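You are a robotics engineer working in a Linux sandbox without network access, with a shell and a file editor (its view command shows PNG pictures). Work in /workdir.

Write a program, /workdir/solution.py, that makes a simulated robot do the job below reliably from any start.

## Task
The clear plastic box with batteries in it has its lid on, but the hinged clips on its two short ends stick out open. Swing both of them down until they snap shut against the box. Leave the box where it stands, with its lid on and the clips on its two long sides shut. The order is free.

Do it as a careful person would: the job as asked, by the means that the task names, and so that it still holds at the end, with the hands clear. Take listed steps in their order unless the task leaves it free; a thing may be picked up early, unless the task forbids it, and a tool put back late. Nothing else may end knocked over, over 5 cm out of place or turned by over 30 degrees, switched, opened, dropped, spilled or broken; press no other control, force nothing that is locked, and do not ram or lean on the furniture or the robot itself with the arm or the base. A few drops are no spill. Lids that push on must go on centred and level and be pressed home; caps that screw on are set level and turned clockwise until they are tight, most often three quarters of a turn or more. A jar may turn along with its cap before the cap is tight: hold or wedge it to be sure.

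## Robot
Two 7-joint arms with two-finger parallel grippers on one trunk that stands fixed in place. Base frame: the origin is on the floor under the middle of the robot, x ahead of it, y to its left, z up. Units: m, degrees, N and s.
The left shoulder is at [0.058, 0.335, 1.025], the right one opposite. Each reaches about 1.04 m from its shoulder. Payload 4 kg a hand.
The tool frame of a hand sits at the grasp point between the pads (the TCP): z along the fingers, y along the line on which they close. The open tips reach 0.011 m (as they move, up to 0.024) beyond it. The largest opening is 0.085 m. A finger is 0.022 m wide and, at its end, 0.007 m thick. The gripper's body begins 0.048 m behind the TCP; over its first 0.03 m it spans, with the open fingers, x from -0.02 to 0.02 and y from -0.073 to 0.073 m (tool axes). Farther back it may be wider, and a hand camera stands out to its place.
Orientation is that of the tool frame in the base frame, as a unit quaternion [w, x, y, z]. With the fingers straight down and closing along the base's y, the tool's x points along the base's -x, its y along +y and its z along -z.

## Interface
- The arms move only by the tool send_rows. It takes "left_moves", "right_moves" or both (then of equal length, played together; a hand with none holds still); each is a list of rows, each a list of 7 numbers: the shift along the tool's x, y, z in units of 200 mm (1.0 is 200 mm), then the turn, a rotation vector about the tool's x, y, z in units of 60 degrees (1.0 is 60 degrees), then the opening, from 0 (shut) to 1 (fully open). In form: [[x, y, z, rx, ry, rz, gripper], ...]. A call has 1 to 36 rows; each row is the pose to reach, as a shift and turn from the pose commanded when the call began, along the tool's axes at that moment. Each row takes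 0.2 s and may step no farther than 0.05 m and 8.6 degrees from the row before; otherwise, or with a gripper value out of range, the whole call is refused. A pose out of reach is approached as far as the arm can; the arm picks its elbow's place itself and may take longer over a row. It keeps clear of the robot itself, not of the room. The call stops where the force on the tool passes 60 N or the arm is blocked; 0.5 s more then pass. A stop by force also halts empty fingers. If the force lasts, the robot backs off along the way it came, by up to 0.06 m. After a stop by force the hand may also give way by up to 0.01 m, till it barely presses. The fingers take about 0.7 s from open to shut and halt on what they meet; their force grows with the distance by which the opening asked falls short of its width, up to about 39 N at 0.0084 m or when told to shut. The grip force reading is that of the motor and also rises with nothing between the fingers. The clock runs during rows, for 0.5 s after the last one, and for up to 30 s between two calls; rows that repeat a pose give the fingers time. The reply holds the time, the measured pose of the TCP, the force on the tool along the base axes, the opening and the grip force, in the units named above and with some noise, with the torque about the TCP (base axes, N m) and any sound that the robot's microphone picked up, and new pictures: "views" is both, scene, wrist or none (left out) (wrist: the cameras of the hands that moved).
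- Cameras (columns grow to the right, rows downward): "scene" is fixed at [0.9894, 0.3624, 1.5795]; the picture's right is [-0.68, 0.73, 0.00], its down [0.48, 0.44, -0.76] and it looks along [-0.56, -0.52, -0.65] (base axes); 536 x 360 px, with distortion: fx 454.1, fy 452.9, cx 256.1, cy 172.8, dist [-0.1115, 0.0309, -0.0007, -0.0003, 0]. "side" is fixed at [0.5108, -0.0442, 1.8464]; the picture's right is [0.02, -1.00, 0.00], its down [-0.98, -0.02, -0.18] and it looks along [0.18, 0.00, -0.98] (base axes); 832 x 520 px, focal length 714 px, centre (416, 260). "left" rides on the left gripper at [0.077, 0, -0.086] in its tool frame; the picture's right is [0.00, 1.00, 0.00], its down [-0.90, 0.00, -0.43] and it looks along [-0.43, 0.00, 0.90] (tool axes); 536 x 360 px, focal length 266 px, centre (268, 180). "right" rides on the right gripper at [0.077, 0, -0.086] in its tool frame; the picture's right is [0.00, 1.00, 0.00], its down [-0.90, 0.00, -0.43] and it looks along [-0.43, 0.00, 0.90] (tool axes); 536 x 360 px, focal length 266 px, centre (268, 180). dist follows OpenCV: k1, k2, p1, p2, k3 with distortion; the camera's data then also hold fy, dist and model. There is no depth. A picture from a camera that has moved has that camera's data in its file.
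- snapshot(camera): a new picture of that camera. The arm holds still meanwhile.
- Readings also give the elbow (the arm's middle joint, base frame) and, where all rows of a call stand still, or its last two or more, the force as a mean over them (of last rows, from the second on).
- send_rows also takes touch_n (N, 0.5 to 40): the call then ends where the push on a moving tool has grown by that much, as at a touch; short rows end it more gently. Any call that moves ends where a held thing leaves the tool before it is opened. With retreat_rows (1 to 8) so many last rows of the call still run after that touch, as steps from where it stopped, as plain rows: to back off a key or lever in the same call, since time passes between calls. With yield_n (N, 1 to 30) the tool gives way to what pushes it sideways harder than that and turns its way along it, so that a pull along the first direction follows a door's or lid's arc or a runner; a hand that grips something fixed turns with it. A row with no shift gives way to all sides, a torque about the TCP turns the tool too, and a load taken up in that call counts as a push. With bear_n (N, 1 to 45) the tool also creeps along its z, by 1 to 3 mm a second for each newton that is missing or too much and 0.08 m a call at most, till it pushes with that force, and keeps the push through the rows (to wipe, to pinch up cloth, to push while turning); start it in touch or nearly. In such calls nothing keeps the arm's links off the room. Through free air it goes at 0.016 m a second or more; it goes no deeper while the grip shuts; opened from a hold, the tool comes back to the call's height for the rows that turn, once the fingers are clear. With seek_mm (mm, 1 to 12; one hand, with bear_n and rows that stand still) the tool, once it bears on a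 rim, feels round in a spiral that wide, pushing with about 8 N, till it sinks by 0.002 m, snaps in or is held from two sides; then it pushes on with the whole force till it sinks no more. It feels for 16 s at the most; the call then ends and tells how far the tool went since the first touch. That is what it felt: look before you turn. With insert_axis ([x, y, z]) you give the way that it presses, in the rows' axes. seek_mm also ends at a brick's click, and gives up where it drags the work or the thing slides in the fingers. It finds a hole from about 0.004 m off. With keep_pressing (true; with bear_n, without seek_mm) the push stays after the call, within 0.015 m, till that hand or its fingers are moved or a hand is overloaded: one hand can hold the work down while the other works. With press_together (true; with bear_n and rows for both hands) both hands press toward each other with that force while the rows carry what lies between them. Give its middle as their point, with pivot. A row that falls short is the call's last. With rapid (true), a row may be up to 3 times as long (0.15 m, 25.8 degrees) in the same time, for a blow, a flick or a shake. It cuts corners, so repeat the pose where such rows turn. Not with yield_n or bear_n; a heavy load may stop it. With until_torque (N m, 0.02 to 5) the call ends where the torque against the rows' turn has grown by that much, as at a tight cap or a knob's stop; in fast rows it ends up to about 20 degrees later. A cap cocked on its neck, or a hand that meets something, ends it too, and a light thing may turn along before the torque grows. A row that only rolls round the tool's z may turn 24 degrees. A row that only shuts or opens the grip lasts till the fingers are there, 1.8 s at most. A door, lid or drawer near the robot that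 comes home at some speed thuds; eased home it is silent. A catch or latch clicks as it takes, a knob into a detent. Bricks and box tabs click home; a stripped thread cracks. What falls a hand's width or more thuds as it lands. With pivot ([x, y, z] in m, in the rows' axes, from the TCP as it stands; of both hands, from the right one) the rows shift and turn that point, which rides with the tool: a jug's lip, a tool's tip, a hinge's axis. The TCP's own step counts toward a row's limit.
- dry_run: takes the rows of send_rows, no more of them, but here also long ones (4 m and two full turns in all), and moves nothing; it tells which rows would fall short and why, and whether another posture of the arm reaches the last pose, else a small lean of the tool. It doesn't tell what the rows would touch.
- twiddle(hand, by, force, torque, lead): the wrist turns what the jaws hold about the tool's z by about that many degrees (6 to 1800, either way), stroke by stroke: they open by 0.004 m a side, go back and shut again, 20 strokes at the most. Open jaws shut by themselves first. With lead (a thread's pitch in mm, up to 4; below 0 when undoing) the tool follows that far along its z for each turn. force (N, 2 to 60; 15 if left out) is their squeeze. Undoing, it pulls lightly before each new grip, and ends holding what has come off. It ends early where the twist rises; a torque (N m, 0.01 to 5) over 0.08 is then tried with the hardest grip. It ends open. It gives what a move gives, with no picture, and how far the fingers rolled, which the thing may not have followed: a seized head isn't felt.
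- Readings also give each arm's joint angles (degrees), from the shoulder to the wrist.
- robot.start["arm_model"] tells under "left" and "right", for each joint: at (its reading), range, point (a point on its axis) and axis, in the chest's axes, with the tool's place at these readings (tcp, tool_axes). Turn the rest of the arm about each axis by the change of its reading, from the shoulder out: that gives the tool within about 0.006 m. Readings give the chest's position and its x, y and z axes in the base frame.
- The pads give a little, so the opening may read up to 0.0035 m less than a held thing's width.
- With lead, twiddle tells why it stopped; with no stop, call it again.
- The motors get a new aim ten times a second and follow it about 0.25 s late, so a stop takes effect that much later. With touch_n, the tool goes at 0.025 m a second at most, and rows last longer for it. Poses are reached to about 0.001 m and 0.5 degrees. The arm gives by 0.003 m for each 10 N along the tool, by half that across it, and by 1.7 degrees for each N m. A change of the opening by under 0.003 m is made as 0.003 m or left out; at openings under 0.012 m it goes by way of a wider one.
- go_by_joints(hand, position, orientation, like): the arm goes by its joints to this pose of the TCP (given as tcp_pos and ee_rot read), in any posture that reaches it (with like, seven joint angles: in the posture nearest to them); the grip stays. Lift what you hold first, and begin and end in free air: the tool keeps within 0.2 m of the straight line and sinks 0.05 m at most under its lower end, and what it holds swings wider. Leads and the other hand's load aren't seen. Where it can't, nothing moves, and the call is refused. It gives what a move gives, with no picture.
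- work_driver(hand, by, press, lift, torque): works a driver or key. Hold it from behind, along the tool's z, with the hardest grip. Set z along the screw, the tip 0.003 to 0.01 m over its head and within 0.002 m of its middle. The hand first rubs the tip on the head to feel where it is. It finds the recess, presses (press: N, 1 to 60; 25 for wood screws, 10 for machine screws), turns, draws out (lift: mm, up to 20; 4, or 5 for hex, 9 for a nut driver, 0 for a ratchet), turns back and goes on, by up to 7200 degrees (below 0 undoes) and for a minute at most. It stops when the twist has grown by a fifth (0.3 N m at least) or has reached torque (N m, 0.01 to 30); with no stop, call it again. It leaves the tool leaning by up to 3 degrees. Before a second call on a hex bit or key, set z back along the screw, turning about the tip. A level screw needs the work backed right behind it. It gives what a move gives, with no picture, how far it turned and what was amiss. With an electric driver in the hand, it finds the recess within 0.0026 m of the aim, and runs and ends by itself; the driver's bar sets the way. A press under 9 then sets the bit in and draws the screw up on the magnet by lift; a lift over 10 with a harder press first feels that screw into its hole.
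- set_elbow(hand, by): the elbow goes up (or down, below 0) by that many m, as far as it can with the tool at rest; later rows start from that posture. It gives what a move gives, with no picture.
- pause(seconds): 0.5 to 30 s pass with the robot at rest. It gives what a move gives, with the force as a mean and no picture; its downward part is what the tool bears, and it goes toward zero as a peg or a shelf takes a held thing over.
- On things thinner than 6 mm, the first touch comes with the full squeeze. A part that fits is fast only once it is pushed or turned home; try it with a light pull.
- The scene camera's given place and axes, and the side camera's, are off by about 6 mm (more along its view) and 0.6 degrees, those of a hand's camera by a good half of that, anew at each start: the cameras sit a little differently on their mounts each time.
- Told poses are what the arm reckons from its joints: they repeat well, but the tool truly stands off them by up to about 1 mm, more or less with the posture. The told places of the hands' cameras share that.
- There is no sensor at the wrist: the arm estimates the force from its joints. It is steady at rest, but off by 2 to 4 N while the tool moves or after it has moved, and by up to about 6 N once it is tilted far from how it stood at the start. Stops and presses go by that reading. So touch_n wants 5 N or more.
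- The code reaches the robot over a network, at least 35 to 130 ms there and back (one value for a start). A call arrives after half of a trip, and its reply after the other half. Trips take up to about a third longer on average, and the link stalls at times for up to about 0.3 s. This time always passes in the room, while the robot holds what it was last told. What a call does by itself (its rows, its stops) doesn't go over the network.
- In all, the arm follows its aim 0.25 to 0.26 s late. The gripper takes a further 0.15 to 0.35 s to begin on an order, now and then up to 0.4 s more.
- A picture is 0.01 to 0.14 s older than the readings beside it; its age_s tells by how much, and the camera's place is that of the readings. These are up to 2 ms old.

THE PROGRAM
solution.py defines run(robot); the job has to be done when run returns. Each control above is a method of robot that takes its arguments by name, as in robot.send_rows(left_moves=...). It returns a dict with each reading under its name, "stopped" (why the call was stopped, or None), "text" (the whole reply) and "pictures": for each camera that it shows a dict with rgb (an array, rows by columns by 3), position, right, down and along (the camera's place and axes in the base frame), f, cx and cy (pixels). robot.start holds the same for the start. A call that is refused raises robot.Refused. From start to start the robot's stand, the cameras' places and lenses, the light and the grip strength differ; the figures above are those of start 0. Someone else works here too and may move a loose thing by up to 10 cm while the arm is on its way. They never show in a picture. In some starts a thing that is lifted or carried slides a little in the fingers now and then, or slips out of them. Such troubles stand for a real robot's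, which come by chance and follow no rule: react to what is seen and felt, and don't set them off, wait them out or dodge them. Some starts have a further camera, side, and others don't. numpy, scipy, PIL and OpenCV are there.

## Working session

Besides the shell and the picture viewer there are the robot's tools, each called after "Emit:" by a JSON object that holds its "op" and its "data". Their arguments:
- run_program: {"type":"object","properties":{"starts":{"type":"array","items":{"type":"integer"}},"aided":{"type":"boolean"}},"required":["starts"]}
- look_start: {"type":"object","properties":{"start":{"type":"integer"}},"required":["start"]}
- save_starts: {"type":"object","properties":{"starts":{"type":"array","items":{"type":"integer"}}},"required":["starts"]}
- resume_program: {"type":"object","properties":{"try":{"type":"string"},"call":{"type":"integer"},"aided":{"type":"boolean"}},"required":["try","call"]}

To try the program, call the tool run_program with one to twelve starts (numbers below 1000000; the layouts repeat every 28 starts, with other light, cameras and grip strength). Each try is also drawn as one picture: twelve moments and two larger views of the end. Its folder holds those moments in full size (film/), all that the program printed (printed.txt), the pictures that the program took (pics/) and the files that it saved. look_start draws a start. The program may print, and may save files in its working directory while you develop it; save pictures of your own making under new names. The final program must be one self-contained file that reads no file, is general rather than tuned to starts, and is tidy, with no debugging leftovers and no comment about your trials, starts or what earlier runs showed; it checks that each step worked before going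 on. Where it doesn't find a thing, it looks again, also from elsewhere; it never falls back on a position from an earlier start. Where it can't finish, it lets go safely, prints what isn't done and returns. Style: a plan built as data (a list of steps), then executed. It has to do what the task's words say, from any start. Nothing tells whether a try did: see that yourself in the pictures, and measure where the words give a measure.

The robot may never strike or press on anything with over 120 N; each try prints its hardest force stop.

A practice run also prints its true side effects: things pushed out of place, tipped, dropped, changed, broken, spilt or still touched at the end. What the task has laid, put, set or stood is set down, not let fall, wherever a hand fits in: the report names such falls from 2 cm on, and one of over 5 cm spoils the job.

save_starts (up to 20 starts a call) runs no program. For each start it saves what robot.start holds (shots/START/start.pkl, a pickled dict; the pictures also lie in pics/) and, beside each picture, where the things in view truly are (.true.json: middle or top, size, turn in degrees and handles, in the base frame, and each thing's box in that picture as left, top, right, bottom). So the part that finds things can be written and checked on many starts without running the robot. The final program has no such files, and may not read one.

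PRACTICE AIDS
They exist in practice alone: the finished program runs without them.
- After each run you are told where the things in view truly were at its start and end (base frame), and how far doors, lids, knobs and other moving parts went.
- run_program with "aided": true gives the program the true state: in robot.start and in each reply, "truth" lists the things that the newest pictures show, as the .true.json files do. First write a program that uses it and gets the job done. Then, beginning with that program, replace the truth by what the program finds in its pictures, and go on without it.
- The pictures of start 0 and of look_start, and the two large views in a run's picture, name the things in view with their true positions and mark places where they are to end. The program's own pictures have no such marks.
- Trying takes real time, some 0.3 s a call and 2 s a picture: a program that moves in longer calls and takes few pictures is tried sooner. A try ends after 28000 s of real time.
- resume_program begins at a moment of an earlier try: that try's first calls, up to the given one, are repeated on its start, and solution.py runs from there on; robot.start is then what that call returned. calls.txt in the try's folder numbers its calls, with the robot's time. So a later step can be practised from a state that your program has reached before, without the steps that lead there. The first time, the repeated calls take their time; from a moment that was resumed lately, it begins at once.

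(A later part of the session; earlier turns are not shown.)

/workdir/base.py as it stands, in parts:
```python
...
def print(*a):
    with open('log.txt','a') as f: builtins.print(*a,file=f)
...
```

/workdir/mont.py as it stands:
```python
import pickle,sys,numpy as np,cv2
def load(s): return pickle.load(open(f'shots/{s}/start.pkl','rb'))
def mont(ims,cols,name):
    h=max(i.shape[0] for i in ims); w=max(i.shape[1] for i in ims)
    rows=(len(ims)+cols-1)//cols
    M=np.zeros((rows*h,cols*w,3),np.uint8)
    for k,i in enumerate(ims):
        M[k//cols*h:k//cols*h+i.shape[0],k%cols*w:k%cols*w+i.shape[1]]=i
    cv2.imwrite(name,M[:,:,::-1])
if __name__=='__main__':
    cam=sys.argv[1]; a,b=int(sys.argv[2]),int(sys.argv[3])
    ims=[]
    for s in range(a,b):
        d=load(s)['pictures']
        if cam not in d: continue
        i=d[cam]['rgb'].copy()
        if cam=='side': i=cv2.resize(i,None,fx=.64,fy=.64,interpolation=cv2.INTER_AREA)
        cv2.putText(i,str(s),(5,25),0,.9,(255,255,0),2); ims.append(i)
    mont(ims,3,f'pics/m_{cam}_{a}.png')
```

Emit:
{"op": "run_program", "data": {"starts": [3,4,5,6,7,8,9,10,11,12,13,14], "aided": true}}

```text
start 3: the program ran to its end; ended at 38 s after 11 calls; force stops 0; side effects: none; picture: runs/006_start3/film.png
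truly, at the start (base frame, m): new battery box left clip middle [0.75, 0.046, 0.988], turned to 80.0 degrees (shut 0.0, open 95.0); new battery box right clip middle [0.75, -0.147, 0.988], turned to 80.0 degrees (shut 0.0, open 95.0); new battery box front clip middle [0.693, -0.05, 0.979], turned to -0.0 degrees (shut 0.0, open 95.0)
truly, at the end (base frame, m): new battery box left clip middle [0.75, 0.036, 0.979], turned to -0.0 degrees (shut 0.0, open 95.0); new battery box right clip middle [0.75, -0.137, 0.979], turned to -0.0 degrees (shut 0.0, open 95.0); new battery box front clip middle [0.693, -0.051, 0.979], turned to -0.0 degrees (shut 0.0, open 95.0); new battery box lid middle [0.75, -0.051, 0.987], turned -90.0 degrees; new battery middle [0.74, 0.008, 0.945], turned 0.0 degrees; new battery middle [0.741, -0.109, 0.945], turned 0.0 degrees; new battery middle [0.735, -0.095, 0.945], turned 0.0 degrees; new battery middle [0.735, -0.007, 0.945], turned 0.0 degrees; new battery middle [0.734, -0.021, 0.945], turned -180.0 degrees; new battery middle [0.735, -0.08, 0.945], turned -180.0 degrees; new battery middle [0.747, -0.058, 0.957], turned 0.0 degrees; new battery middle [0.735, -0.036, 0.945], turned 0.0 degrees; new battery middle [0.734, -0.065, 0.945], turned 0.0 degrees; new battery box middle [0.75, -0.051, 0.961], turned -90.0 degrees; new battery middle [0.751, -0.05, 0.945], turned 0.0 degrees; new battery box back clip middle [0.807, -0.051, 0.979], turned to -0.0 degrees (shut 0.0, open 95.0)
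truly, parts that move: new battery box left clip turns from 0 (shut) to 95 (open) degrees: 80 at the start, 0 to 80 on the way, -0 at the end; new battery box right clip turns from 0 (shut) to 95 (open) degrees: 80 at the start, -0 to 80 on the way, -0 at the end; new battery box front clip turns from 0 (shut) to 95 (open) degrees: -0 at the start, -0 to -0 on the way, -0 at the end; new battery box back clip turns from 0 (shut) to 95 (open) degrees: -0 at the start, -0 to -0 on the way, -0 at the end

start 4: the program ran to its end; ended at 39 s after 11 calls; force stops 0; side effects: none; picture: runs/006_start4/film.png
truly, at the start (base frame, m): new battery box left clip middle [0.75, 0.146, 0.988], turned to 80.0 degrees (shut 0.0, open 95.0); new battery box right clip middle [0.75, -0.047, 0.988], turned to 80.0 degrees (shut 0.0, open 95.0); new battery box front clip middle [0.693, 0.05, 0.979], turned to -0.0 degrees (shut 0.0, open 95.0); new battery middle [0.735, 0.006, 0.945], turned 0.0 degrees; new battery middle [0.74, -0.009, 0.945], turned 0.0 degrees; new battery middle [0.736, 0.02, 0.945], turned 180.0 degrees; new battery middle [0.735, 0.035, 0.945], turned 0.0 degrees; new battery box lid middle [0.75, 0.05, 0.987], turned -90.0 degrees; new battery middle [0.747, 0.042, 0.957], turned 0.0 degrees; new battery middle [0.736, 0.065, 0.945], turned 0.0 degrees; new battery box middle [0.75, 0.05, 0.961], turned -90.0 degrees; new battery middle [0.752, 0.05, 0.945], turned 0.0 degrees; new battery middle [0.735, 0.079, 0.945], turned 180.0 degrees; new battery middle [0.736, 0.094, 0.945], turned 0.0 degrees; new battery middle [0.741, 0.109, 0.945], turned 0.0 degrees; new battery box back clip middle [0.807, 0.05, 0.979],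 turned to -0.0 degrees (shut 0.0, open 95.0)
truly, at the end (base frame, m): new battery box left clip middle [0.751, 0.136, 0.979], turned to -0.0 degrees (shut 0.0, open 95.0); new battery box right clip middle [0.751, -0.037, 0.979], turned to -0.0 degrees (shut 0.0, open 95.0); new battery box front clip middle [0.694, 0.05, 0.979], turned to -0.0 degrees (shut 0.0, open 95.0); new battery box lid middle [0.751, 0.05, 0.987], turned -90.0 degrees; new battery middle [0.741, -0.009, 0.945], turned 0.0 degrees; new battery middle [0.741, 0.108, 0.945], turned 0.0 degrees; new battery middle [0.735, 0.005, 0.945], turned 0.0 degrees; new battery middle [0.736, 0.094, 0.945], turned 0.0 degrees; new battery middle [0.736, 0.02, 0.945], turned -180.0 degrees; new battery middle [0.735, 0.079, 0.945], turned -180.0 degrees; new battery middle [0.748, 0.042, 0.957], turned 0.0 degrees; new battery middle [0.735, 0.035, 0.945], turned 0.0 degrees; new battery middle [0.736, 0.064, 0.945], turned 0.0 degrees; new battery box middle [0.751, 0.05, 0.961], turned -90.0 degrees; new battery middle [0.752, 0.05, 0.945], turned 0.0 degrees; new battery box back clip middle [0.807, 0.05, 0.979], turned to -0.0 degrees (shut 0.0, open 95.0)
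truly, parts that move: new battery box left clip turns from 0 (shut) to 95 (open) degrees: 80 at the start, 0 to 80 on the way, -0 at the end; new battery box right clip turns from 0 (shut) to 95 (open) degrees: 80 at the start, -0 to 80 on the way, -0 at the end; new battery box front clip turns from 0 (shut) to 95 (open) degrees: -0 at the start, -0 to -0 on the way, -0 at the end; new battery box back clip turns from 0 (shut) to 95 (open) degrees: -0 at the start, -0 to -0 on the way, -0 at the end

start 5: the program ran to its end; ended at 38 s after 11 calls; force stops 0; side effects: none; picture: runs/006_start5/film.png
truly, at the start (base frame, m): new battery box left clip middle [0.75, 0.096, 0.988], turned to 80.0 degrees (shut 0.0, open 95.0); new battery box right clip middle [0.75, -0.096, 0.988], turned to 80.0 degrees (shut 0.0, open 95.0); new battery box front clip middle [0.693, 0.0, 0.979], turned to -0.0 degrees (shut 0.0, open 95.0); new battery middle [0.734, -0.044, 0.945], turned 0.0 degrees; new battery middle [0.74, -0.059, 0.945], turned 0.0 degrees; new battery middle [0.735, -0.029, 0.945], turned -180.0 degrees; new battery box lid middle [0.75, 0.0, 0.987], turned -90.0 degrees; new battery middle [0.734, -0.015, 0.945], turned 0.0 degrees; new battery middle [0.747, -0.007, 0.957], turned 0.0 degrees; new battery middle [0.735, 0.015, 0.945], turned 0.0 degrees
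truly, at the end (base frame, m): new battery box left clip middle [0.75, 0.09, 0.979], turned to -0.0 degrees (shut 0.0, open 95.0); new battery box right clip middle [0.75, -0.084, 0.979], turned to -0.0 degrees (shut 0.0, open 95.0); new battery box front clip middle [0.693, 0.003, 0.979], turned to -0.0 degrees (shut 0.0, open 95.0); new battery box lid middle [0.75, 0.003, 0.987], turned -90.0 degrees; new battery middle [0.74, 0.062, 0.945], turned 0.0 degrees; new battery middle [0.74, -0.056, 0.945], turned 0.0 degrees; new battery middle [0.735, 0.047, 0.945], turned 0.0 degrees; new battery middle [0.734, -0.041, 0.945], turned 0.0 degrees; new battery middle [0.734, 0.033, 0.945], turned 180.0 degrees; new battery middle [0.735, -0.026, 0.945], turned 180.0 degrees; new battery middle [0.735, 0.018, 0.945], turned 0.0 degrees; new battery middle [0.747, -0.004, 0.957], turned 0.0 degrees; new battery middle [0.734, -0.012, 0.945], turned 0.0 degrees; new battery box middle [0.75, 0.003, 0.961], turned -90.0 degrees; new battery middle [0.751, 0.003, 0.945], turned 0.0 degrees; new battery box back clip middle [0.807, 0.003, 0.979], turned to -0.0 degrees (shut 0.0, open 95.0)
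truly, parts that move: new battery box left clip turns from 0 (shut) to 95 (open) degrees: 80 at the start, -0 to 80 on the way, -0 at the end; new battery box right clip turns from 0 (shut) to 95 (open) degrees: 80 at the start, 0 to 80 on the way, -0 at the end; new battery box front clip turns from 0 (shut) to 95 (open) degrees: -0 at the start, -0 to -0 on the way, -0 at the end; new battery box back clip turns from 0 (shut) to 95 (open) degrees: -0 at the start, -0 to -0 on the way, -0 at the end

start 6: the program ran to its end; ended at 36 s after 11 calls; force stops 0; side effects: none; picture: runs/006_start6/film.png
truly, at the start (base frame, m): new battery box left clip middle [0.75, 0.046, 0.988], turned to 80.0 degrees (shut 0.0, open 95.0); new battery box right clip middle [0.75, -0.146, 0.988], turned to 80.0 degrees (shut 0.0, open 95.0); new battery box front clip middle [0.693, -0.05, 0.979], turned to -0.0 degrees (shut 0.0, open 95.0); new battery middle [0.74, 0.009, 0.945], turned 0.0 degrees; new battery middle [0.735, -0.006, 0.945], turned 0.0 degrees; new battery middle [0.734, -0.021, 0.945], turned 180.0 degrees; new battery box lid middle [0.75, -0.05, 0.987], turned -90.0 degrees; new battery middle [0.735, -0.035, 0.945], turned 0.0 degrees; new battery middle [0.734, -0.065, 0.945], turned 0.0 degrees; new battery middle [0.747, -0.057, 0.957], turned 0.0 degrees; new battery box middle [0.75, -0.05, 0.961], turned -90.0 degrees; new battery middle [0.752, -0.05, 0.945], turned 0.0 degrees; new battery middle [0.735, -0.079, 0.945], turned -180.0 degrees; new battery middle [0.734, -0.094, 0.945], turned 0.0 degrees; new battery middle [0.74, -0.109, 0.945], turned 0.0 degrees; new battery box back clip middle [0.807, -0.05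, 0.979], turned to -0.0 degrees (shut 0.0, open 95.0)
truly, at the end (base frame, m): new battery box left clip middle [0.751, 0.036, 0.979], turned to -0.0 degrees (shut 0.0, open 95.0); new battery box right clip middle [0.75, -0.137, 0.979], turned to -0.0 degrees (shut 0.0, open 95.0); new battery box front clip middle [0.694, -0.05, 0.979], turned to -0.0 degrees (shut 0.0, open 95.0); new battery box lid middle [0.75, -0.05, 0.987], turned -90.0 degrees; new battery middle [0.741, 0.008, 0.945], turned 0.0 degrees; new battery middle [0.741, -0.109, 0.945], turned 0.0 degrees; new battery middle [0.735, -0.095, 0.945], turned 0.0 degrees; new battery middle [0.736, -0.006, 0.945], turned 0.0 degrees; new battery middle [0.735, -0.021, 0.945], turned 180.0 degrees; new battery middle [0.736, -0.08, 0.945], turned 180.0 degrees; new battery middle [0.747, -0.058, 0.957], turned 0.0 degrees; new battery middle [0.735, -0.065, 0.945], turned 0.0 degrees; new battery middle [0.736, -0.036, 0.945], turned 0.0 degrees; new battery box middle [0.75, -0.05, 0.961], turned -90.0 degrees; new battery middle [0.752, -0.05, 0.945], turned 0.0 degrees; new battery box back clip middle [0.807, -0.05, 0.979], turned to -0.0 degrees (shut 0.0, open 95.0)
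truly, parts that move: new battery box left clip turns from 0 (shut) to 95 (open) degrees: 80 at the start, 0 to 80 on the way, -0 at the end; new battery box right clip turns from 0 (shut) to 95 (open) degrees: 80 at the start, -0 to 80 on the way, -0 at the end; new battery box front clip turns from 0 (shut) to 95 (open) degrees: -0 at the start, -0 to -0 on the way, -0 at the end; new battery box back clip turns from 0 (shut) to 95 (open) degrees: -0 at the start, -0 to -0 on the way, -0 at the end

start 7: the program ran to its end; ended at 36 s after 11 calls; force stops 0; side effects: none; picture: runs/006_start7/film.png
truly, at the start (base frame, m): new battery box left clip middle [0.75, 0.146, 0.988], turned to 80.0 degrees (shut 0.0, open 95.0); new battery box right clip middle [0.75, -0.046, 0.988], turned to 80.0 degrees (shut 0.0, open 95.0); new battery box front clip middle [0.693, 0.05, 0.979], turned to -0.0 degrees (shut 0.0, open 95.0)
truly, at the end (base frame, m): new battery box left clip middle [0.751, 0.138, 0.979], turned to -0.0 degrees (shut 0.0, open 95.0); new battery box right clip middle [0.751, -0.036, 0.979], turned to -0.0 degrees (shut 0.0, open 95.0); new battery box front clip middle [0.694, 0.051, 0.979], turned to -0.0 degrees (shut 0.0, open 95.0); new battery box lid middle [0.751, 0.051, 0.987], turned -90.0 degrees; new battery middle [0.741, 0.11, 0.945], turned 0.0 degrees; new battery middle [0.741, -0.008, 0.945], turned 0.0 degrees; new battery middle [0.735, 0.007, 0.945], turned 0.0 degrees; new battery middle [0.736, 0.095, 0.945], turned 0.0 degrees; new battery middle [0.735, 0.08, 0.945], turned 180.0 degrees; new battery middle [0.736, 0.021, 0.945], turned 180.0 degrees; new battery middle [0.748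, 0.043, 0.957], turned 0.0 degrees; new battery middle [0.736, 0.065, 0.945], turned 0.0 degrees; new battery middle [0.735, 0.036, 0.945], turned 0.0 degrees; new battery box middle [0.751, 0.051, 0.961], turned -90.0 degrees; new battery middle [0.752, 0.051, 0.945], turned 0.0 degrees; new battery box back clip middle [0.808, 0.051, 0.979], turned to -0.0 degrees (shut 0.0, open 95.0)
truly, parts that move: new battery box left clip turns from 0 (shut) to 95 (open) degrees: 80 at the start, -0 to 80 on the way, -0 at the end; new battery box right clip turns from 0 (shut) to 95 (open) degrees: 80 at the start, 0 to 80 on the way, -0 at the end; new battery box front clip turns from 0 (shut) to 95 (open) degrees: -0 at the start, -0 to -0 on the way, -0 at the end; new battery box back clip turns from 0 (shut) to 95 (open) degrees: -0 at the start, -0 to -0 on the way, -0 at the end

start 8: the program ran to its end; ended at 38 s after 11 calls; force stops 0; side effects: none; picture: runs/006_start8/film.png
truly, at the start (base frame, m): new battery box left clip middle [0.75, 0.096, 0.988], turned to 80.0 degrees (shut 0.0, open 95.0); new battery box right clip middle [0.75, -0.097, 0.988], turned to 80.0 degrees (shut 0.0, open 95.0); new battery box front clip middle [0.693, 0.0, 0.979], turned to -0.0 degrees (shut 0.0, open 95.0); new battery middle [0.734, -0.044, 0.945], turned 0.0 degrees; new battery middle [0.74, -0.059, 0.945], turned 0.0 degrees; new battery middle [0.735, -0.03, 0.945], turned 180.0 degrees; new battery box lid middle [0.75, 0.0, 0.987], turned -90.0 degrees; new battery middle [0.734, -0.015, 0.945], turned 0.0 degrees
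truly, at the end (base frame, m): new battery box left clip middle [0.751, 0.088, 0.979], turned to -0.0 degrees (shut 0.0, open 95.0); new battery box right clip middle [0.751, -0.086, 0.979], turned to -0.0 degrees (shut 0.0, open 95.0); new battery box front clip middle [0.694, 0.001, 0.979], turned to -0.0 degrees (shut 0.0, open 95.0); new battery box lid middle [0.751, 0.001, 0.987], turned -90.0 degrees; new battery middle [0.742, 0.06, 0.945], turned 0.0 degrees; new battery middle [0.741, -0.058, 0.945], turned 0.0 degrees; new battery middle [0.735, -0.043, 0.945], turned 0.0 degrees; new battery middle [0.737, 0.045, 0.945], turned 0.0 degrees; new battery middle [0.735, 0.031, 0.945], turned 180.0 degrees; new battery middle [0.736, -0.028, 0.945], turned 180.0 degrees; new battery middle [0.748, -0.006, 0.957], turned 0.0 degrees; new battery middle [0.736, 0.016, 0.945], turned 0.0 degrees; new battery middle [0.735, -0.014, 0.945], turned 0.0 degrees; new battery box middle [0.751, 0.001, 0.961], turned -90.0 degrees; new battery middle [0.752, 0.001, 0.945], turned 0.0 degrees; new battery box back clip middle [0.808, 0.001, 0.979], turned to -0.0 degrees (shut 0.0, open 95.0)
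truly, parts that move: new battery box left clip turns from 0 (shut) to 95 (open) degrees: 80 at the start, -0 to 80 on the way, -0 at the end; new battery box right clip turns from 0 (shut) to 95 (open) degrees: 80 at the start, 0 to 80 on the way, -0 at the end; new battery box front clip turns from 0 (shut) to 95 (open) degrees: -0 at the start, -0 to -0 on the way, -0 at the end; new battery box back clip turns from 0 (shut) to 95 (open) degrees: -0 at the start, -0 to -0 on the way, -0 at the end

start 9: the program ran to its end; ended at 37 s after 11 calls; force stops 0; side effects: none; picture: runs/006_start9/film.png
truly, at the start (base frame, m): new battery box left clip middle [0.75, 0.046, 0.988], turned to 80.0 degrees (shut 0.0, open 95.0); new battery box right clip middle [0.75, -0.147, 0.988], turned to 80.0 degrees (shut 0.0, open 95.0); new battery box front clip middle [0.693, -0.05, 0.979], turned to -0.0 degrees (shut 0.0, open 95.0); new battery middle [0.735, -0.006, 0.945], turned 0.0 degrees; new battery middle [0.741, 0.009, 0.945], turned 0.0 degrees; new battery middle [0.734, -0.021, 0.945], turned 180.0 degrees; new battery box lid middle [0.75, -0.05, 0.987], turned -90.0 degrees; new battery middle [0.735, -0.035, 0.945], turned 0.0 degrees
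truly, at the end (base frame, m): new battery box left clip middle [0.75, 0.037, 0.979], turned to -0.0 degrees (shut 0.0, open 95.0); new battery box right clip middle [0.75, -0.137, 0.979], turned to -0.0 degrees (shut 0.0, open 95.0); new battery box front clip middle [0.694, -0.05, 0.979], turned to -0.0 degrees (shut 0.0, open 95.0); new battery box lid middle [0.75, -0.05, 0.987], turned -90.0 degrees; new battery middle [0.741, -0.109, 0.945], turned 0.0 degrees; new battery middle [0.741, 0.009, 0.945], turned 0.0 degrees; new battery middle [0.735, -0.094, 0.945], turned 0.0 degrees; new battery middle [0.736, -0.006, 0.945], turned 0.0 degrees; new battery middle [0.735, -0.021, 0.945], turned -180.0 degrees; new battery middle [0.736, -0.079, 0.945], turned -180.0 degrees; new battery middle [0.747, -0.057, 0.957], turned 0.0 degrees; new battery middle [0.735, -0.065, 0.945], turned 0.0 degrees; new battery middle [0.736, -0.035, 0.945], turned 0.0 degrees; new battery box middle [0.75, -0.05, 0.961], turned -90.0 degrees; new battery middle [0.752, -0.05, 0.945], turned 0.0 degrees; new battery box back clip middle [0.807, -0.05, 0.979], turned to -0.0 degrees (shut 0.0, open 95.0)
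truly, parts that move: new battery box left clip turns from 0 (shut) to 95 (open) degrees: 80 at the start, -0 to 80 on the way, -0 at the end; new battery box right clip turns from 0 (shut) to 95 (open) degrees: 80 at the start, 0 to 80 on the way, -0 at the end; new battery box front clip turns from 0 (shut) to 95 (open) degrees: -0 at the start, -0 to -0 on the way, -0 at the end; new battery box back clip turns from 0 (shut) to 95 (open) degrees: -0 at the start, -0 to -0 on the way, -0 at the end

start 10: the program ran to its end; ended at 37 s after 11 calls; force stops 0; side effects: none; picture: runs/006_start10/film.png
truly, at the start (base frame, m): new battery box left clip middle [0.75, 0.146, 0.988], turned to 80.0 degrees (shut 0.0, open 95.0); new battery box right clip middle [0.75, -0.047, 0.988], turned to 80.0 degrees (shut 0.0, open 95.0); new battery box front clip middle [0.693, 0.05, 0.979], turned to -0.0 degrees (shut 0.0, open 95.0); new battery middle [0.735, 0.006, 0.945], turned 0.0 degrees; new battery middle [0.74, -0.009, 0.945], turned 0.0 degrees; new battery middle [0.736, 0.02, 0.945], turned 180.0 degrees; new battery middle [0.735, 0.035, 0.945], turned 0.0 degrees; new battery box lid middle [0.75, 0.05, 0.987], turned -90.0 degrees; new battery middle [0.747, 0.042, 0.957], turned 0.0 degrees; new battery middle [0.736, 0.065, 0.945], turned 0.0 degrees; new battery box middle [0.75, 0.05, 0.961], turned -90.0 degrees; new battery middle [0.752, 0.05, 0.945], turned 0.0 degrees; new battery middle [0.735, 0.079, 0.945], turned 180.0 degrees; new battery middle [0.736, 0.094, 0.945], turned 0.0 degrees; new battery middle [0.741, 0.109, 0.945], turned 0.0 degrees; new battery box back clip middle [0.807, 0.05, 0.979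], turned to -0.0 degrees (shut 0.0, open 95.0)
truly, at the end (base frame, m): new battery box left clip middle [0.75, 0.137, 0.979], turned to -0.0 degrees (shut 0.0, open 95.0); new battery box right clip middle [0.751, -0.037, 0.979], turned to -0.0 degrees (shut 0.0, open 95.0); new battery box front clip middle [0.694, 0.05, 0.979], turned to -0.0 degrees (shut 0.0, open 95.0); new battery box lid middle [0.75, 0.05, 0.987], turned -90.0 degrees; new battery middle [0.741, 0.109, 0.945], turned 0.0 degrees; new battery middle [0.741, -0.009, 0.945], turned 0.0 degrees; new battery middle [0.736, 0.094, 0.945], turned 0.0 degrees; new battery middle [0.735, 0.006, 0.945], turned 0.0 degrees; new battery middle [0.735, 0.08, 0.945], turned -180.0 degrees; new battery middle [0.736, 0.021, 0.945], turned -180.0 degrees; new battery middle [0.736, 0.065, 0.945], turned 0.0 degrees; new battery middle [0.747, 0.043, 0.957], turned 0.0 degrees; new battery middle [0.735, 0.035, 0.945], turned 0.0 degrees; new battery box middle [0.75, 0.05, 0.961], turned -90.0 degrees; new battery middle [0.752, 0.05, 0.945], turned 0.0 degrees; new battery box back clip middle [0.807, 0.051, 0.979], turned to -0.0 degrees (shut 0.0, open 95.0)
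truly, parts that move: new battery box left clip turns from 0 (shut) to 95 (open) degrees: 80 at the start, -0 to 80 on the way, -0 at the end; new battery box right clip turns from 0 (shut) to 95 (open) degrees: 80 at the start, 0 to 80 on the way, -0 at the end; new battery box front clip turns from 0 (shut) to 95 (open) degrees: -0 at the start, -0 to -0 on the way, -0 at the end; new battery box back clip turns from 0 (shut) to 95 (open) degrees: -0 at the start, -0 to -0 on the way, -0 at the end

start 11: the program ran to its end; ended at 37 s after 11 calls; force stops 0; side effects: none; picture: runs/006_start11/film.png
truly, at the start (base frame, m): new battery box left clip middle [0.75, 0.096, 0.988], turned to 80.0 degrees (shut 0.0, open 95.0); new battery box right clip middle [0.75, -0.097, 0.988], turned to 80.0 degrees (shut 0.0, open 95.0); new battery box front clip middle [0.693, 0.0, 0.979], turned to -0.0 degrees (shut 0.0, open 95.0); new battery middle [0.736, 0.044, 0.945], turned 0.0 degrees; new battery middle [0.741, 0.059, 0.945], turned 0.0 degrees; new battery middle [0.735, 0.029, 0.945], turned 180.0 degrees; new battery middle [0.734, -0.044, 0.945], turned 0.0 degrees; new battery box lid middle [0.75, 0.0, 0.987], turned -90.0 degrees; new battery middle [0.74, -0.059, 0.945], turned 0.0 degrees; new battery middle [0.736, 0.015, 0.945], turned 0.0 degrees; new battery middle [0.735, -0.03, 0.945], turned 180.0 degrees; new battery middle [0.734, -0.015, 0.945], turned 0.0 degrees; new battery middle [0.747, -0.008, 0.957], turned 0.0 degrees; new battery box middle [0.75, 0.0, 0.961], turned -90.0 degrees; new battery middle [0.752, 0.0, 0.945], turned 0.0 degrees; new battery box back clip middle [0.807, 0.0, 0.979],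 turned to -0.0 degrees (shut 0.0, open 95.0)
truly, at the end (base frame, m): new battery box left clip middle [0.75, 0.087, 0.979], turned to -0.0 degrees (shut 0.0, open 95.0); new battery box right clip middle [0.75, -0.087, 0.979], turned to -0.0 degrees (shut 0.0, open 95.0); new battery box front clip middle [0.694, 0.0, 0.979], turned to -0.0 degrees (shut 0.0, open 95.0); new battery box lid middle [0.75, 0.0, 0.987], turned -90.0 degrees; new battery middle [0.741, -0.059, 0.945], turned 0.0 degrees; new battery middle [0.741, 0.059, 0.945], turned 0.0 degrees; new battery middle [0.735, -0.044, 0.945], turned 0.0 degrees; new battery middle [0.736, 0.044, 0.945], turned 0.0 degrees; new battery middle [0.735, 0.029, 0.945], turned -180.0 degrees; new battery middle [0.736, -0.03, 0.945], turned -180.0 degrees; new battery middle [0.747, -0.007, 0.957], turned 0.0 degrees; new battery middle [0.735, -0.015, 0.945], turned 0.0 degrees; new battery middle [0.736, 0.015, 0.945], turned 0.0 degrees; new battery box middle [0.75, 0.0, 0.961], turned -90.0 degrees; new battery middle [0.752, 0.0, 0.945], turned 0.0 degrees; new battery box back clip middle [0.807, 0.0, 0.979], turned to -0.0 degrees (shut 0.0, open 95.0)
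truly, parts that move: new battery box left clip turns from 0 (shut) to 95 (open) degrees: 80 at the start, -0 to 80 on the way, -0 at the end; new battery box right clip turns from 0 (shut) to 95 (open) degrees: 80 at the start, 0 to 80 on the way, -0 at the end; new battery box front clip turns from 0 (shut) to 95 (open) degrees: -0 at the start, -0 to -0 on the way, -0 at the end; new battery box back clip turns from 0 (shut) to 95 (open) degrees: -0 at the start, -0 to -0 on the way, -0 at the end

start 12: the program ran to its end; ended at 37 s after 11 calls; force stops 0; side effects: none; picture: runs/006_start12/film.png
truly, at the start (base frame, m): new battery box left clip middle [0.75, 0.046, 0.988], turned to 80.0 degrees (shut 0.0, open 95.0); new battery box right clip middle [0.75, -0.147, 0.988], turned to 80.0 degrees (shut 0.0, open 95.0); new battery box front clip middle [0.693, -0.05, 0.979], turned to -0.0 degrees (shut 0.0, open 95.0)
truly, at the end (base frame, m): new battery box left clip middle [0.75, 0.036, 0.979], turned to -0.0 degrees (shut 0.0, open 95.0); new battery box right clip middle [0.75, -0.138, 0.979], turned to -0.0 degrees (shut 0.0, open 95.0); new battery box front clip middle [0.694, -0.051, 0.979], turned to -0.0 degrees (shut 0.0, open 95.0); new battery box lid middle [0.75, -0.051, 0.987], turned -90.0 degrees; new battery middle [0.741, -0.112, 0.945], turned 0.0 degrees; new battery middle [0.741, 0.008, 0.945], turned 0.0 degrees; new battery middle [0.735, -0.095, 0.945], turned 0.0 degrees; new battery middle [0.736, -0.007, 0.945], turned 0.0 degrees; new battery middle [0.735, -0.021, 0.945], turned -180.0 degrees; new battery middle [0.736, -0.081, 0.945], turned -180.0 degrees; new battery middle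 [0.747, -0.058, 0.957], turned 0.0 degrees; new battery middle [0.736, -0.036, 0.945], turned 0.0 degrees; new battery middle [0.735, -0.066, 0.945], turned 0.0 degrees; new battery box middle [0.75, -0.051, 0.961], turned -90.0 degrees; new battery middle [0.752, -0.051, 0.945], turned 0.0 degrees; new battery box back clip middle [0.807, -0.051, 0.979], turned to -0.0 degrees (shut 0.0, open 95.0)
truly, parts that move: new battery box left clip turns from 0 (shut) to 95 (open) degrees: 80 at the start, 0 to 80 on the way, -0 at the end; new battery box right clip turns from 0 (shut) to 95 (open) degrees: 80 at the start, -0 to 80 on the way, -0 at the end; new battery box front clip turns from 0 (shut) to 95 (open) degrees: -0 at the start, -0 to -0 on the way, -0 at the end; new battery box back clip turns from 0 (shut) to 95 (open) degrees: -0 at the start, -0 to -0 on the way, -0 at the end

start 13: the program ran to its end; ended at 37 s after 11 calls; force stops 0; side effects: none; picture: runs/006_start13/film.png
truly, at the start (base frame, m): new battery box left clip middle [0.75, 0.146, 0.988], turned to 80.0 degrees (shut 0.0, open 95.0); new battery box right clip middle [0.75, -0.047, 0.988], turned to 80.0 degrees (shut 0.0, open 95.0); new battery box front clip middle [0.693, 0.05, 0.979], turned to -0.0 degrees (shut 0.0, open 95.0); new battery middle [0.74, -0.009, 0.945], turned 0.0 degrees; new battery middle [0.735, 0.006, 0.945], turned 0.0 degrees; new battery middle [0.736, 0.02, 0.945], turned 180.0 degrees; new battery middle [0.735, 0.035, 0.945], turned 0.0 degrees; new battery box lid middle [0.75, 0.05, 0.987], turned -90.0 degrees; new battery middle [0.747, 0.042, 0.957], turned 0.0 degrees; new battery middle [0.736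, 0.094, 0.945], turned 0.0 degrees; new battery middle [0.741, 0.109, 0.945], turned 0.0 degrees; new battery middle [0.735, 0.079, 0.945], turned 180.0 degrees; new battery middle [0.736, 0.065, 0.945], turned 0.0 degrees; new battery box middle [0.75, 0.05, 0.961], turned -90.0 degrees; new battery middle [0.752, 0.05, 0.945], turned 0.0 degrees; new battery box back clip middle [0.807, 0.05, 0.979], turned to -0.0 degrees (shut 0.0, open 95.0)
truly, at the end (base frame, m): new battery box left clip middle [0.75, 0.137, 0.979], turned to -0.0 degrees (shut 0.0, open 95.0); new battery box right clip middle [0.75, -0.037, 0.979], turned to -0.0 degrees (shut 0.0, open 95.0); new battery box front clip middle [0.694, 0.05, 0.979], turned to -0.0 degrees (shut 0.0, open 95.0); new battery box lid middle [0.75, 0.05, 0.987], turned -90.0 degrees; new battery middle [0.741, -0.009, 0.945], turned 0.0 degrees; new battery middle [0.741, 0.109, 0.945], turned 0.0 degrees; new battery middle [0.735, 0.006, 0.945], turned 0.0 degrees; new battery middle [0.736, 0.094, 0.945], turned 0.0 degrees; new battery middle [0.736, 0.02, 0.945], turned 180.0 degrees; new battery middle [0.735, 0.079, 0.945], turned 180.0 degrees; new battery middle [0.747, 0.042, 0.957], turned 0.0 degrees; new battery middle [0.735, 0.035, 0.945], turned 0.0 degrees; new battery middle [0.736, 0.064, 0.945], turned 0.0 degrees; new battery box middle [0.75, 0.05, 0.961], turned -90.0 degrees; new battery middle [0.752, 0.05, 0.945], turned 0.0 degrees; new battery box back clip middle [0.807, 0.05, 0.979], turned to -0.0 degrees (shut 0.0, open 95.0)
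truly, parts that move: new battery box left clip turns from 0 (shut) to 95 (open) degrees: 80 at the start, -0 to 80 on the way, -0 at the end; new battery box right clip turns from 0 (shut) to 95 (open) degrees: 80 at the start, 0 to 80 on the way, -0 at the end; new battery box front clip turns from 0 (shut) to 95 (open) degrees: -0 at the start, -0 to -0 on the way, -0 at the end; new battery box back clip turns from 0 (shut) to 95 (open) degrees: -0 at the start, -0 to -0 on the way, -0 at the end

start 14: the program ran to its end; ended at 35 s after 11 calls; force stops 0; side effects: none; picture: runs/006_start14/film.png
truly, at the start (base frame, m): new battery box left clip middle [0.75, 0.096, 0.988], turned to 80.0 degrees (shut 0.0, open 95.0); new battery box right clip middle [0.75, -0.097, 0.988], turned to 80.0 degrees (shut 0.0, open 95.0); new battery box front clip middle [0.693, 0.0, 0.979], turned to -0.0 degrees (shut 0.0, open 95.0); new battery middle [0.734, -0.044, 0.945], turned 0.0 degrees; new battery middle [0.74, -0.059, 0.945], turned 0.0 degrees; new battery middle [0.735, -0.03, 0.945], turned 180.0 degrees; new battery box lid middle [0.75, 0.0, 0.987], turned -90.0 degrees; new battery middle [0.734, -0.015, 0.945], turned 0.0 degrees; new battery middle [0.747, -0.008, 0.957], turned 0.0 degrees; new battery middle [0.736, 0.015, 0.945], turned 0.0 degrees; new battery box middle [0.75, 0.0, 0.961], turned -90.0 degrees; new battery middle [0.735, 0.029, 0.945], turned 180.0 degrees; new battery middle [0.752, 0.0, 0.945], turned 0.0 degrees; new battery middle [0.736, 0.044, 0.945], turned 0.0 degrees; new battery middle [0.741, 0.059, 0.945], turned 0.0 degrees; new battery box back clip middle [0.807, 0.0, 0.979],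 turned to -0.0 degrees (shut 0.0, open 95.0)
truly, at the end (base frame, m): new battery box left clip middle [0.751, 0.087, 0.979], turned to -0.0 degrees (shut 0.0, open 95.0); new battery box right clip middle [0.75, -0.087, 0.979], turned to -0.0 degrees (shut 0.0, open 95.0); new battery box front clip middle [0.694, 0.0, 0.979], turned to -0.0 degrees (shut 0.0, open 95.0); new battery box lid middle [0.751, 0.0, 0.987], turned -90.0 degrees; new battery middle [0.741, -0.059, 0.945], turned 0.0 degrees; new battery middle [0.741, 0.059, 0.945], turned 0.0 degrees; new battery middle [0.735, -0.044, 0.945], turned 0.0 degrees; new battery middle [0.736, 0.044, 0.945], turned 0.0 degrees; new battery middle [0.735, 0.029, 0.945], turned 180.0 degrees; new battery middle [0.736, -0.03, 0.945], turned 180.0 degrees; new battery middle [0.748, -0.008, 0.957], turned 0.0 degrees; new battery middle [0.736, 0.014, 0.945], turned 0.0 degrees; new battery middle [0.735, -0.015, 0.945], turned 0.0 degrees; new battery box middle [0.751, 0.0, 0.961], turned -90.0 degrees; new battery middle [0.752, 0.0, 0.945], turned 0.0 degrees; new battery box back clip middle [0.807, -0.001, 0.979], turned to -0.0 degrees (shut 0.0, open 95.0)
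truly, parts that move: new battery box left clip turns from 0 (shut) to 95 (open) degrees: 80 at the start, 0 to 80 on the way, -0 at the end; new battery box right clip turns from 0 (shut) to 95 (open) degrees: 80 at the start, 0 to 80 on the way, -0 at the end; new battery box front clip turns from 0 (shut) to 95 (open) degrees: -0 at the start, -0 to -0 on the way, -0 at the end; new battery box back clip turns from 0 (shut) to 95 (open) degrees: -0 at the start, -0 to -0 on the way, -0 at the end
```

```bash
cd /workdir; grep -h -o "heard: [a-z, ]*" runs/006_*/log.txt | sort | uniq -c; for d in runs/006_*; do echo -n "$d: "; grep -o "heard: [a-z, ]*" $d/log.txt | tr '\n' ';'; echo; done
cat > data.py <<'E'
import glob,pickle,numpy as np,cv2,json
from mont import mont
RUNS=sorted(glob.glob('runs/005_*')+glob.glob('runs/006_*'),key=lambda r:int(r.split('start')[1]))
def get(run,n):
    d=pickle.load(open(f'{run}/{n}.pkl','rb'))
    T={t['name']:t for t in d['truth']}
    c=(np.array(T['new battery box left clip']['pivot'])+np.array(T['new battery box right clip']['pivot']))/2
    return d['pictures'],c
def project(p,P):
    q=(P-p['position'])@np.array([p['right'],p['down'],p['along']]).T
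    x,y=q[...,0]/q[...,2],q[...,1]/q[...,2]
    if 'dist' in p:
        k1,k2,p1,p2,k3=p['dist']; r=x*x+y*y; g=1+k1*r+k2*r*r+k3*r**3
        x,y=x*g+2*p1*x*y+p2*(r+2*x*x),y*g+p1*(r+2*y*y)+2*p2*x*y
    return (p['cx']+p['f']*x).astype('f4'),(p['cy']+p.get('fy',p['f'])*y).astype('f4')
def rect(p,im,c,hx=.08,hy=.13,res=.0005):
    X,Y=np.meshgrid(np.arange(hx,-hx,-res),np.arange(hy,-hy,-res),indexing='ij')
    u,v=project(p,np.stack([X,Y,0*X],-1)+c)
    return cv2.remap(im,u-.5,v-.5,cv2.INTER_LINEAR)
E
cat > v1.py <<'E'
from data import *
ims=[]
for r in RUNS[:5]:
    for n,cam in (('survey','left'),('look','right')):
        P,c=get(r,n); p=P[cam]
        L=np.log(p['rgb'].astype('f4')+4)
        Y=cv2.GaussianBlur((L[...,0]+L[...,1])/2-L[...,2],(0,0),.8)
        R=rect(p,Y,c-[0,0,.002],res=.00065); R=np.clip(128+(R-np.median(R))*900,0,255).astype('u1')
        I=rect(p,p['rgb'],c,res=.00065).astype('f4'); I=np.clip(128+(I/np.median(I,(0,1))-1)*400,0,255).astype('u1')
        ims+=[I,np.dstack([R]*3)]
mont(ims,4,'pics/v1.png')
E
python3 v1.py
```

```text
     22 heard: click
      1 heard: click, click
runs/006_start10: heard: click;heard: click;
runs/006_start11: heard: click;heard: click;
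runs/006_start12: heard: click;heard: click;
runs/006_start13: heard: click;heard: click;
runs/006_start14: heard: click, click;
runs/006_start3: heard: click;heard: click;
runs/006_start4: heard: click;heard: click;
runs/006_start5: heard: click;heard: click;
runs/006_start6: heard: click;heard: click;
runs/006_start7: heard: click;heard: click;
runs/006_start8: heard: click;heard: click;
runs/006_start9: heard: click;heard: click;
```

View /workdir/pics/v1.png

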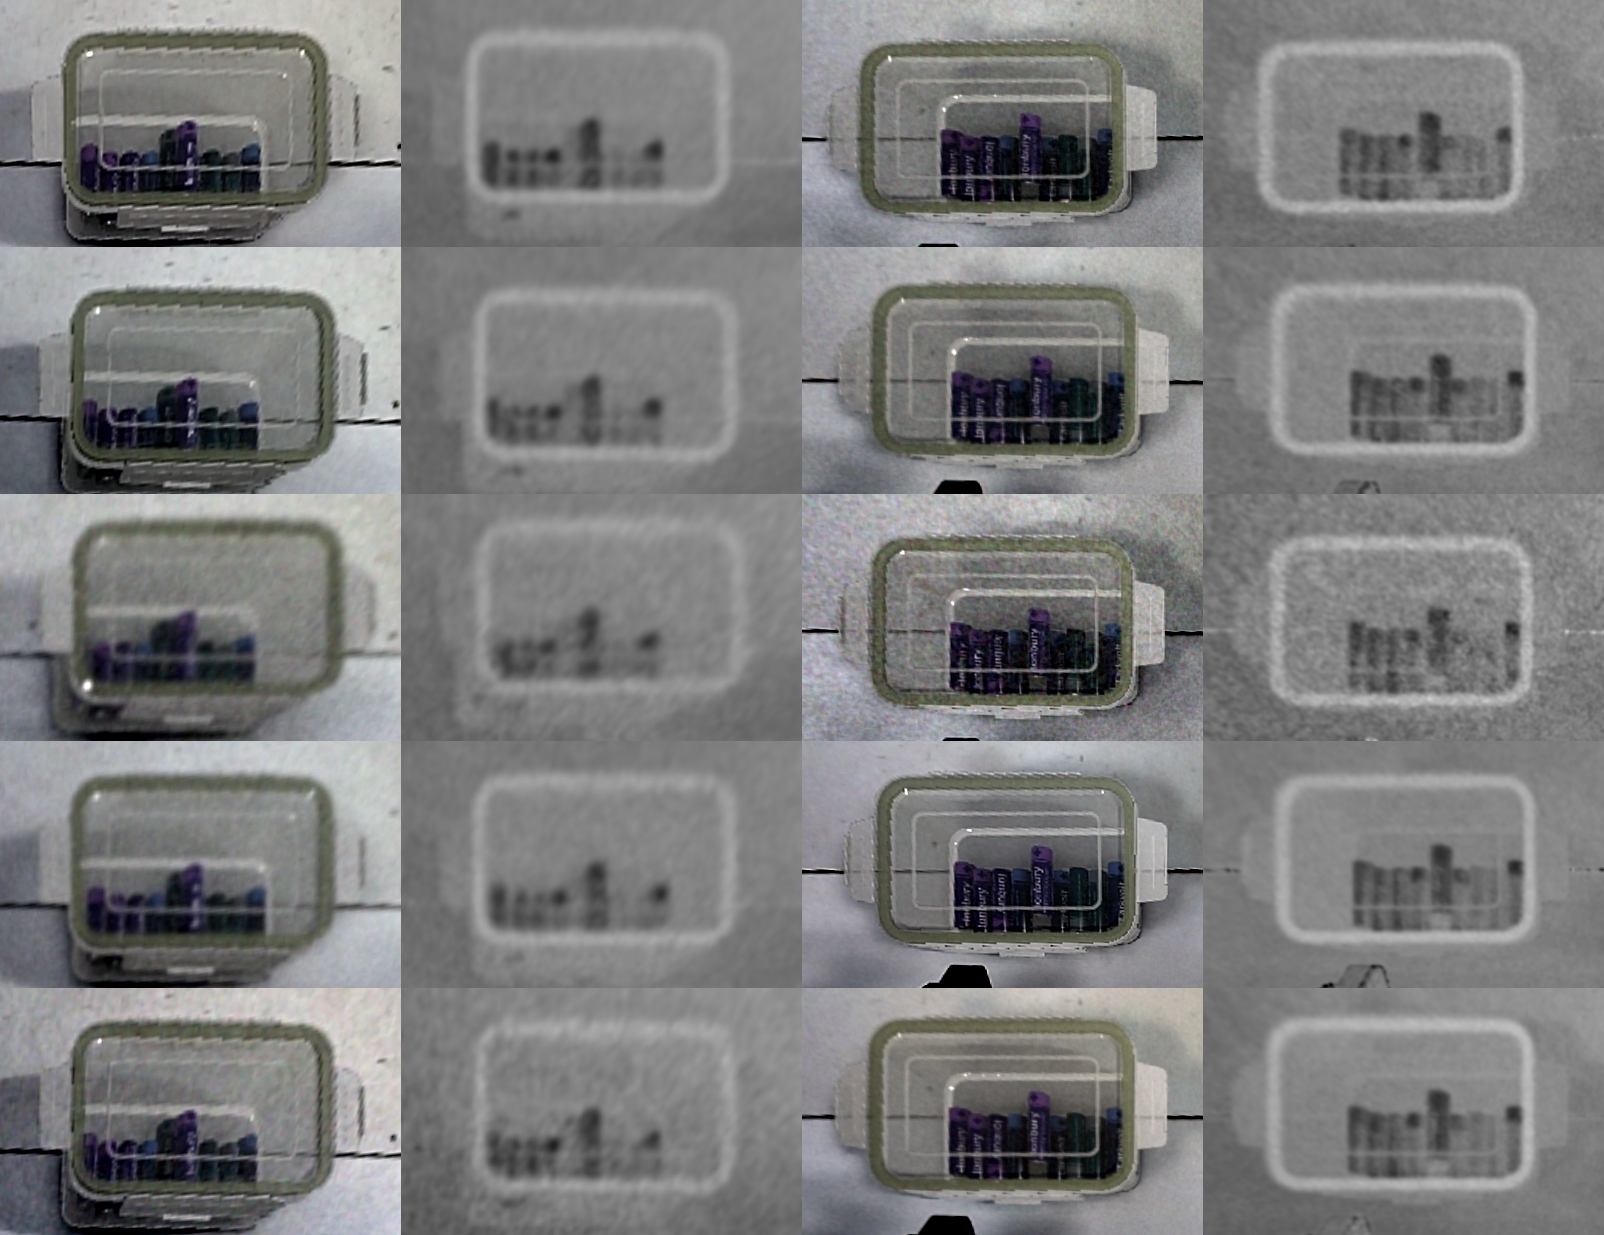

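```bash
cd /workdir; cat > fit1.py <<'E'
from data import *
from scipy.optimize import minimize
from scipy.ndimage import map_coordinates
def rz(d):
    c,s=np.cos(np.radians(d)),np.sin(np.radians(d)); return np.array([[c,-s,0],[s,c,0],[0,0,1]])
def ring(hx,hy,r,off=0):
    pts=[]
    for k,(sx,sy) in enumerate([(1,1),(-1,1),(-1,-1),(1,-1)]):
        a=np.radians(90*k+np.linspace(0,90,14,endpoint=False)+3)
        pts.append(np.c_[sx*(hx-r)+(r+off)*np.cos(a),sy*(hy-r)+(r+off)*np.sin(a)])
    for s in (1,-1):
        t=np.linspace(-1,1,64); pts.append(np.c_[s*(hx+off)+0*t,t*(hy-r)])
        t=np.linspace(-1,1,36); pts.append(np.c_[t*(hx-r),s*(hy+off)+0*t])
    p=np.vstack(pts); return np.c_[p,0*p[:,0]]
def ymap(p):
    L=np.log(cv2.GaussianBlur(p['rgb'].astype('f4'),(0,0),1.0)+4)
    return (L[...,0]+L[...,1])/2-L[...,2]
def score(p,Y,x,hx,hy,r):
    S=[]
    for off in (-.008,-.002,0,.002,.008):
        u,v=project(p,ring(hx,hy,r,off)@rz(x[3]).T+x[:3])
        S.append(map_coordinates(Y,[v-.5,u-.5],order=1,mode='nearest'))
    d=(S[1]+S[2]+S[3])/3-(S[0]+S[4])/2
    return np.mean(np.tanh(d/.08))
def fit(p,c,hx=.0515,hy=.0815,r=.017):
    Y=ymap(p); sc=np.array([.001,.001,.002,.6])
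    x0=np.r_[c,0]
    o=minimize(lambda z:-score(p,Y,x0+z*sc,hx,hy,r),np.zeros(4),method='Nelder-Mead',options=dict(initial_simplex=np.vstack([np.zeros(4),np.eye(4)*3]),xatol=.05,fatol=1e-4))
    return x0+o.x*sc,-o.fun
if __name__=='__main__':
    np.set_printoptions(precision=1,suppress=True,linewidth=200)
    E={}
    for r in RUNS:
        for n in ('survey','look','lookoff','look2'):
            P,c=get(r,n)
            for cam in P:
                x,s=fit(P[cam],c); E.setdefault((n,cam),[]).append(np.r_[(x[:3]-c)*1e3,x[3],s*100])
    for k,v in E.items(): v=np.array(v); print(k,v.mean(0),v.std(0),v[:,4].min())
    for n in ('look','look2'):
        v=(np.array(E[n,'left'])+np.array(E[n,'right']))/2; print(n,v.mean(0),v.std(0),abs(v-v.mean(0)).max(0))
    print(np.c_[np.array(E['look','left']),np.array(E['look','right'])])
    for hx,hy,rr in [(.0515,.0815,.017),(.0505,.0815,.017),(.0525,.0815,.017),(.0515,.0815,.014),(.0515,.0815,.02),(.0515,.0815,.012)]:
        print(hx,hy,rr,np.mean([fit(get(r,'look')[0][cam],get(r,'look')[1],hx,hy,rr)[1] for r in RUNS[:6] for cam in ('left','right')]))
E
time python3 fit1.py
```

```text
('survey', 'scene') [-1.5  5.4 -7.8  0.1 34.3] [ 7.4  9.8  9.2  0.7 11.8] 6.950081884860992
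('survey', 'right') [ 4.1  2.9 -5.7 -0.  35.1] [3.  2.3 3.3 0.4 2.5] 31.429344415664673
('survey', 'left') [ 4.4 -3.  -3.3 -0.1 34.1] [2.5 2.5 2.6 0.3 3.2] 27.50244438648224
('look', 'right') [ 1.2  2.2 -4.3 -0.1 52.8] [2.6 2.4 2.5 0.2 1.5] 50.11841058731079
('look', 'left') [ 1.8 -1.9 -1.8 -0.  50.2] [2.1 2.3 2.8 0.3 1.2] 48.03165793418884
('lookoff', 'right') [ 0.9  2.4 -4.4 -0.1 48.2] [2.6 2.5 2.7 0.3 4.2] 39.63402211666107
('lookoff', 'left') [ 2.1 -1.6 -1.9 -0.1 47. ] [1.8 2.4 3.  0.3 5.5] 35.45350432395935
('look2', 'right') [ 1.1  1.9 -3.9 -0.1 52.7] [2.5 2.2 2.4 0.4 1.3] 49.888208508491516
('look2', 'left') [ 1.9 -2.  -1.9 -0.  50.2] [2.  2.2 2.9 0.4 1.3] 47.97355532646179
look [ 1.5  0.1 -3.1 -0.1 51.5] [1.7 1.8 1.6 0.2 1.1] [3.3 4.4 3.  0.5 2.1]
look2 [ 1.5 -0.  -2.9 -0.1 51.4] [1.6 1.6 1.6 0.3 1.1] [2.9 4.  2.8 0.6 2. ]
[[ 1.8  2.1 -0.5 -0.  51.8 -3.1  7.  -1.   0.2 53.3]
 [-3.2 -1.1  0.1 -0.4 50.6 -0.2 -1.  -1.2 -0.3 51.3]
 [ 1.6 -0.7  4.   0.4 49.2 -1.9  2.5 -4.1 -0.3 53.8]
 [ 2.3 -2.4 -2.8 -0.  48.   4.9  0.4 -5.7  0.  50.9]
 [ 2.8 -3.5 -5.2 -0.5 51.1  3.3 -0.1  0.6 -0.1 54.6]
 [ 2.2 -3.1 -1.9  0.  49.2  0.   0.3 -5.  -0.1 52.7]
 [-0.   1.5 -0.7  0.2 50.8  3.7  0.8 -5.6 -0.2 54.5]
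 [ 0.6  2.2 -1.  -0.6 52.3  2.9  2.1 -8.2 -0.6 53.9]
 [ 6.4 -5.2 -6.7 -0.  49.2  2.1  4.  -2.9 -0.1 53.9]
 [ 0.4 -3.9 -1.2  0.1 49.1  2.6  5.3 -5.8  0.  50.1]
 [ 2.6 -5.3 -6.1  0.4 50.1 -2.5  2.1 -2.7  0.3 51.9]
 [ 4.  -2.5 -3.5  0.1 51.7  1.2  2.9 -7.3 -0.2 50.8]
 [ 1.  -2.   0.1 -0.2 50.7  5.1  5.5 -5.7  0.2 53.7]
 [ 3.3 -2.5  0.2  0.1 49.6 -1.2 -1.1 -6.2 -0.2 53.7]]
0.0515 0.0815 0.017 0.5137056584159533
0.0505 0.0815 0.017 0.5083839520812035
0.0525 0.0815 0.017 0.506428266565005
0.0515 0.0815 0.014 0.5092282344897588
0.0515 0.0815 0.02 0.5125495170553526
0.0515 0.0815 0.012 0.5022496432065964
real	0m16.945s
user	0m16.590s
sys	0m0.362s
```

```bash
cd /workdir; cat > v2.py <<'E'
from fit1 import *
np.set_printoptions(precision=1,suppress=True,linewidth=200)
ims=[]
def patch(p,im,x,xs,ys,s):
    X,Y=np.meshgrid(np.linspace(*xs,16),np.linspace(*ys,8))
    u,v=project(p,np.stack([X,s*Y,0*X],-1)@rz(x[3]).T+x[:3])
    return np.median(map_coordinates(im,[v-.5,u-.5],order=1))
for k,r in enumerate(RUNS):
    row=[]
    for n in ('look','look2'):
        P,c=get(r,n)
        for cam,s in (('left',1),('right',-1)):
            p=P[cam]; x,_=fit(p,c,.0508,.0805)
            Y=ymap(p); L=np.log(cv2.GaussianBlur(p['rgb'].astype('f4').mean(2),(0,0),1)+4)
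            for im in (Y,L):
                on=patch(p,im,x,(-.02,.02),(.097,.103),s); out=patch(p,im,x,(-.02,.02),(.111,.117),s)
                a=patch(p,im,x,(.032,.04),(.097,.103),s); b=patch(p,im,x,(-.04,-.032),(.097,.103),s)
                row.append(100*(on-np.median([out,a,b])))
            if k<8:
                I=rect(p,p['rgb'],x[:3]+[0,s*.09,0],hx=.055,hy=.04,res=.0005).astype('f4'); ims.append(np.clip(128+(I/np.median(I,(0,1))-1)*400,0,255).astype('u1'))
    print(np.array(row))
mont(ims,8,'pics/v1.png')
E
python3 v2.py
```

```text
[ 2.3  9.5  1.4 14.   0.2 -4.2  0.  -0.5]
[ 2.4 11.6  1.1 10.  -0.1 -4.8 -0.2  0.2]
[ 2.3  7.4  1.2 17.5 -0.1 -4.9 -0.2 -1.3]
[ 1.9 11.2  0.8 14.4  0.1 -4.4 -0.   0.3]
[ 2.6 13.9  1.9 10.3 -0.5 -3.  -0.  -0.2]
[ 1.8 11.7  0.6 11.7  0.1 -4.2 -0.1  0.5]
[ 2.5  9.1  2.  14.7  0.  -4.6  0.1  0.4]
[ 2.4  6.5  1.6 20.3 -0.4 -3.5  0.2  0.5]
[ 2.6 11.   1.7 13.  -0.3 -4.3  0.2  0.2]
[ 1.5  7.1  0.4 18.7  0.2 -4.1 -0.2 -0.1]
[ 2.1 14.9  0.4 10.5 -0.1 -4.2 -0.  -0.1]
[ 2.4  3.9  1.9 18.8 -0.1 -5.2 -0.3 -1.3]
[ 1.9  7.7  1.2 22.4 -0.2 -4.7  0.2  0.4]
[ 2.5  7.   1.4 19.3 -0.2 -4.   0.3 -0.3]
```

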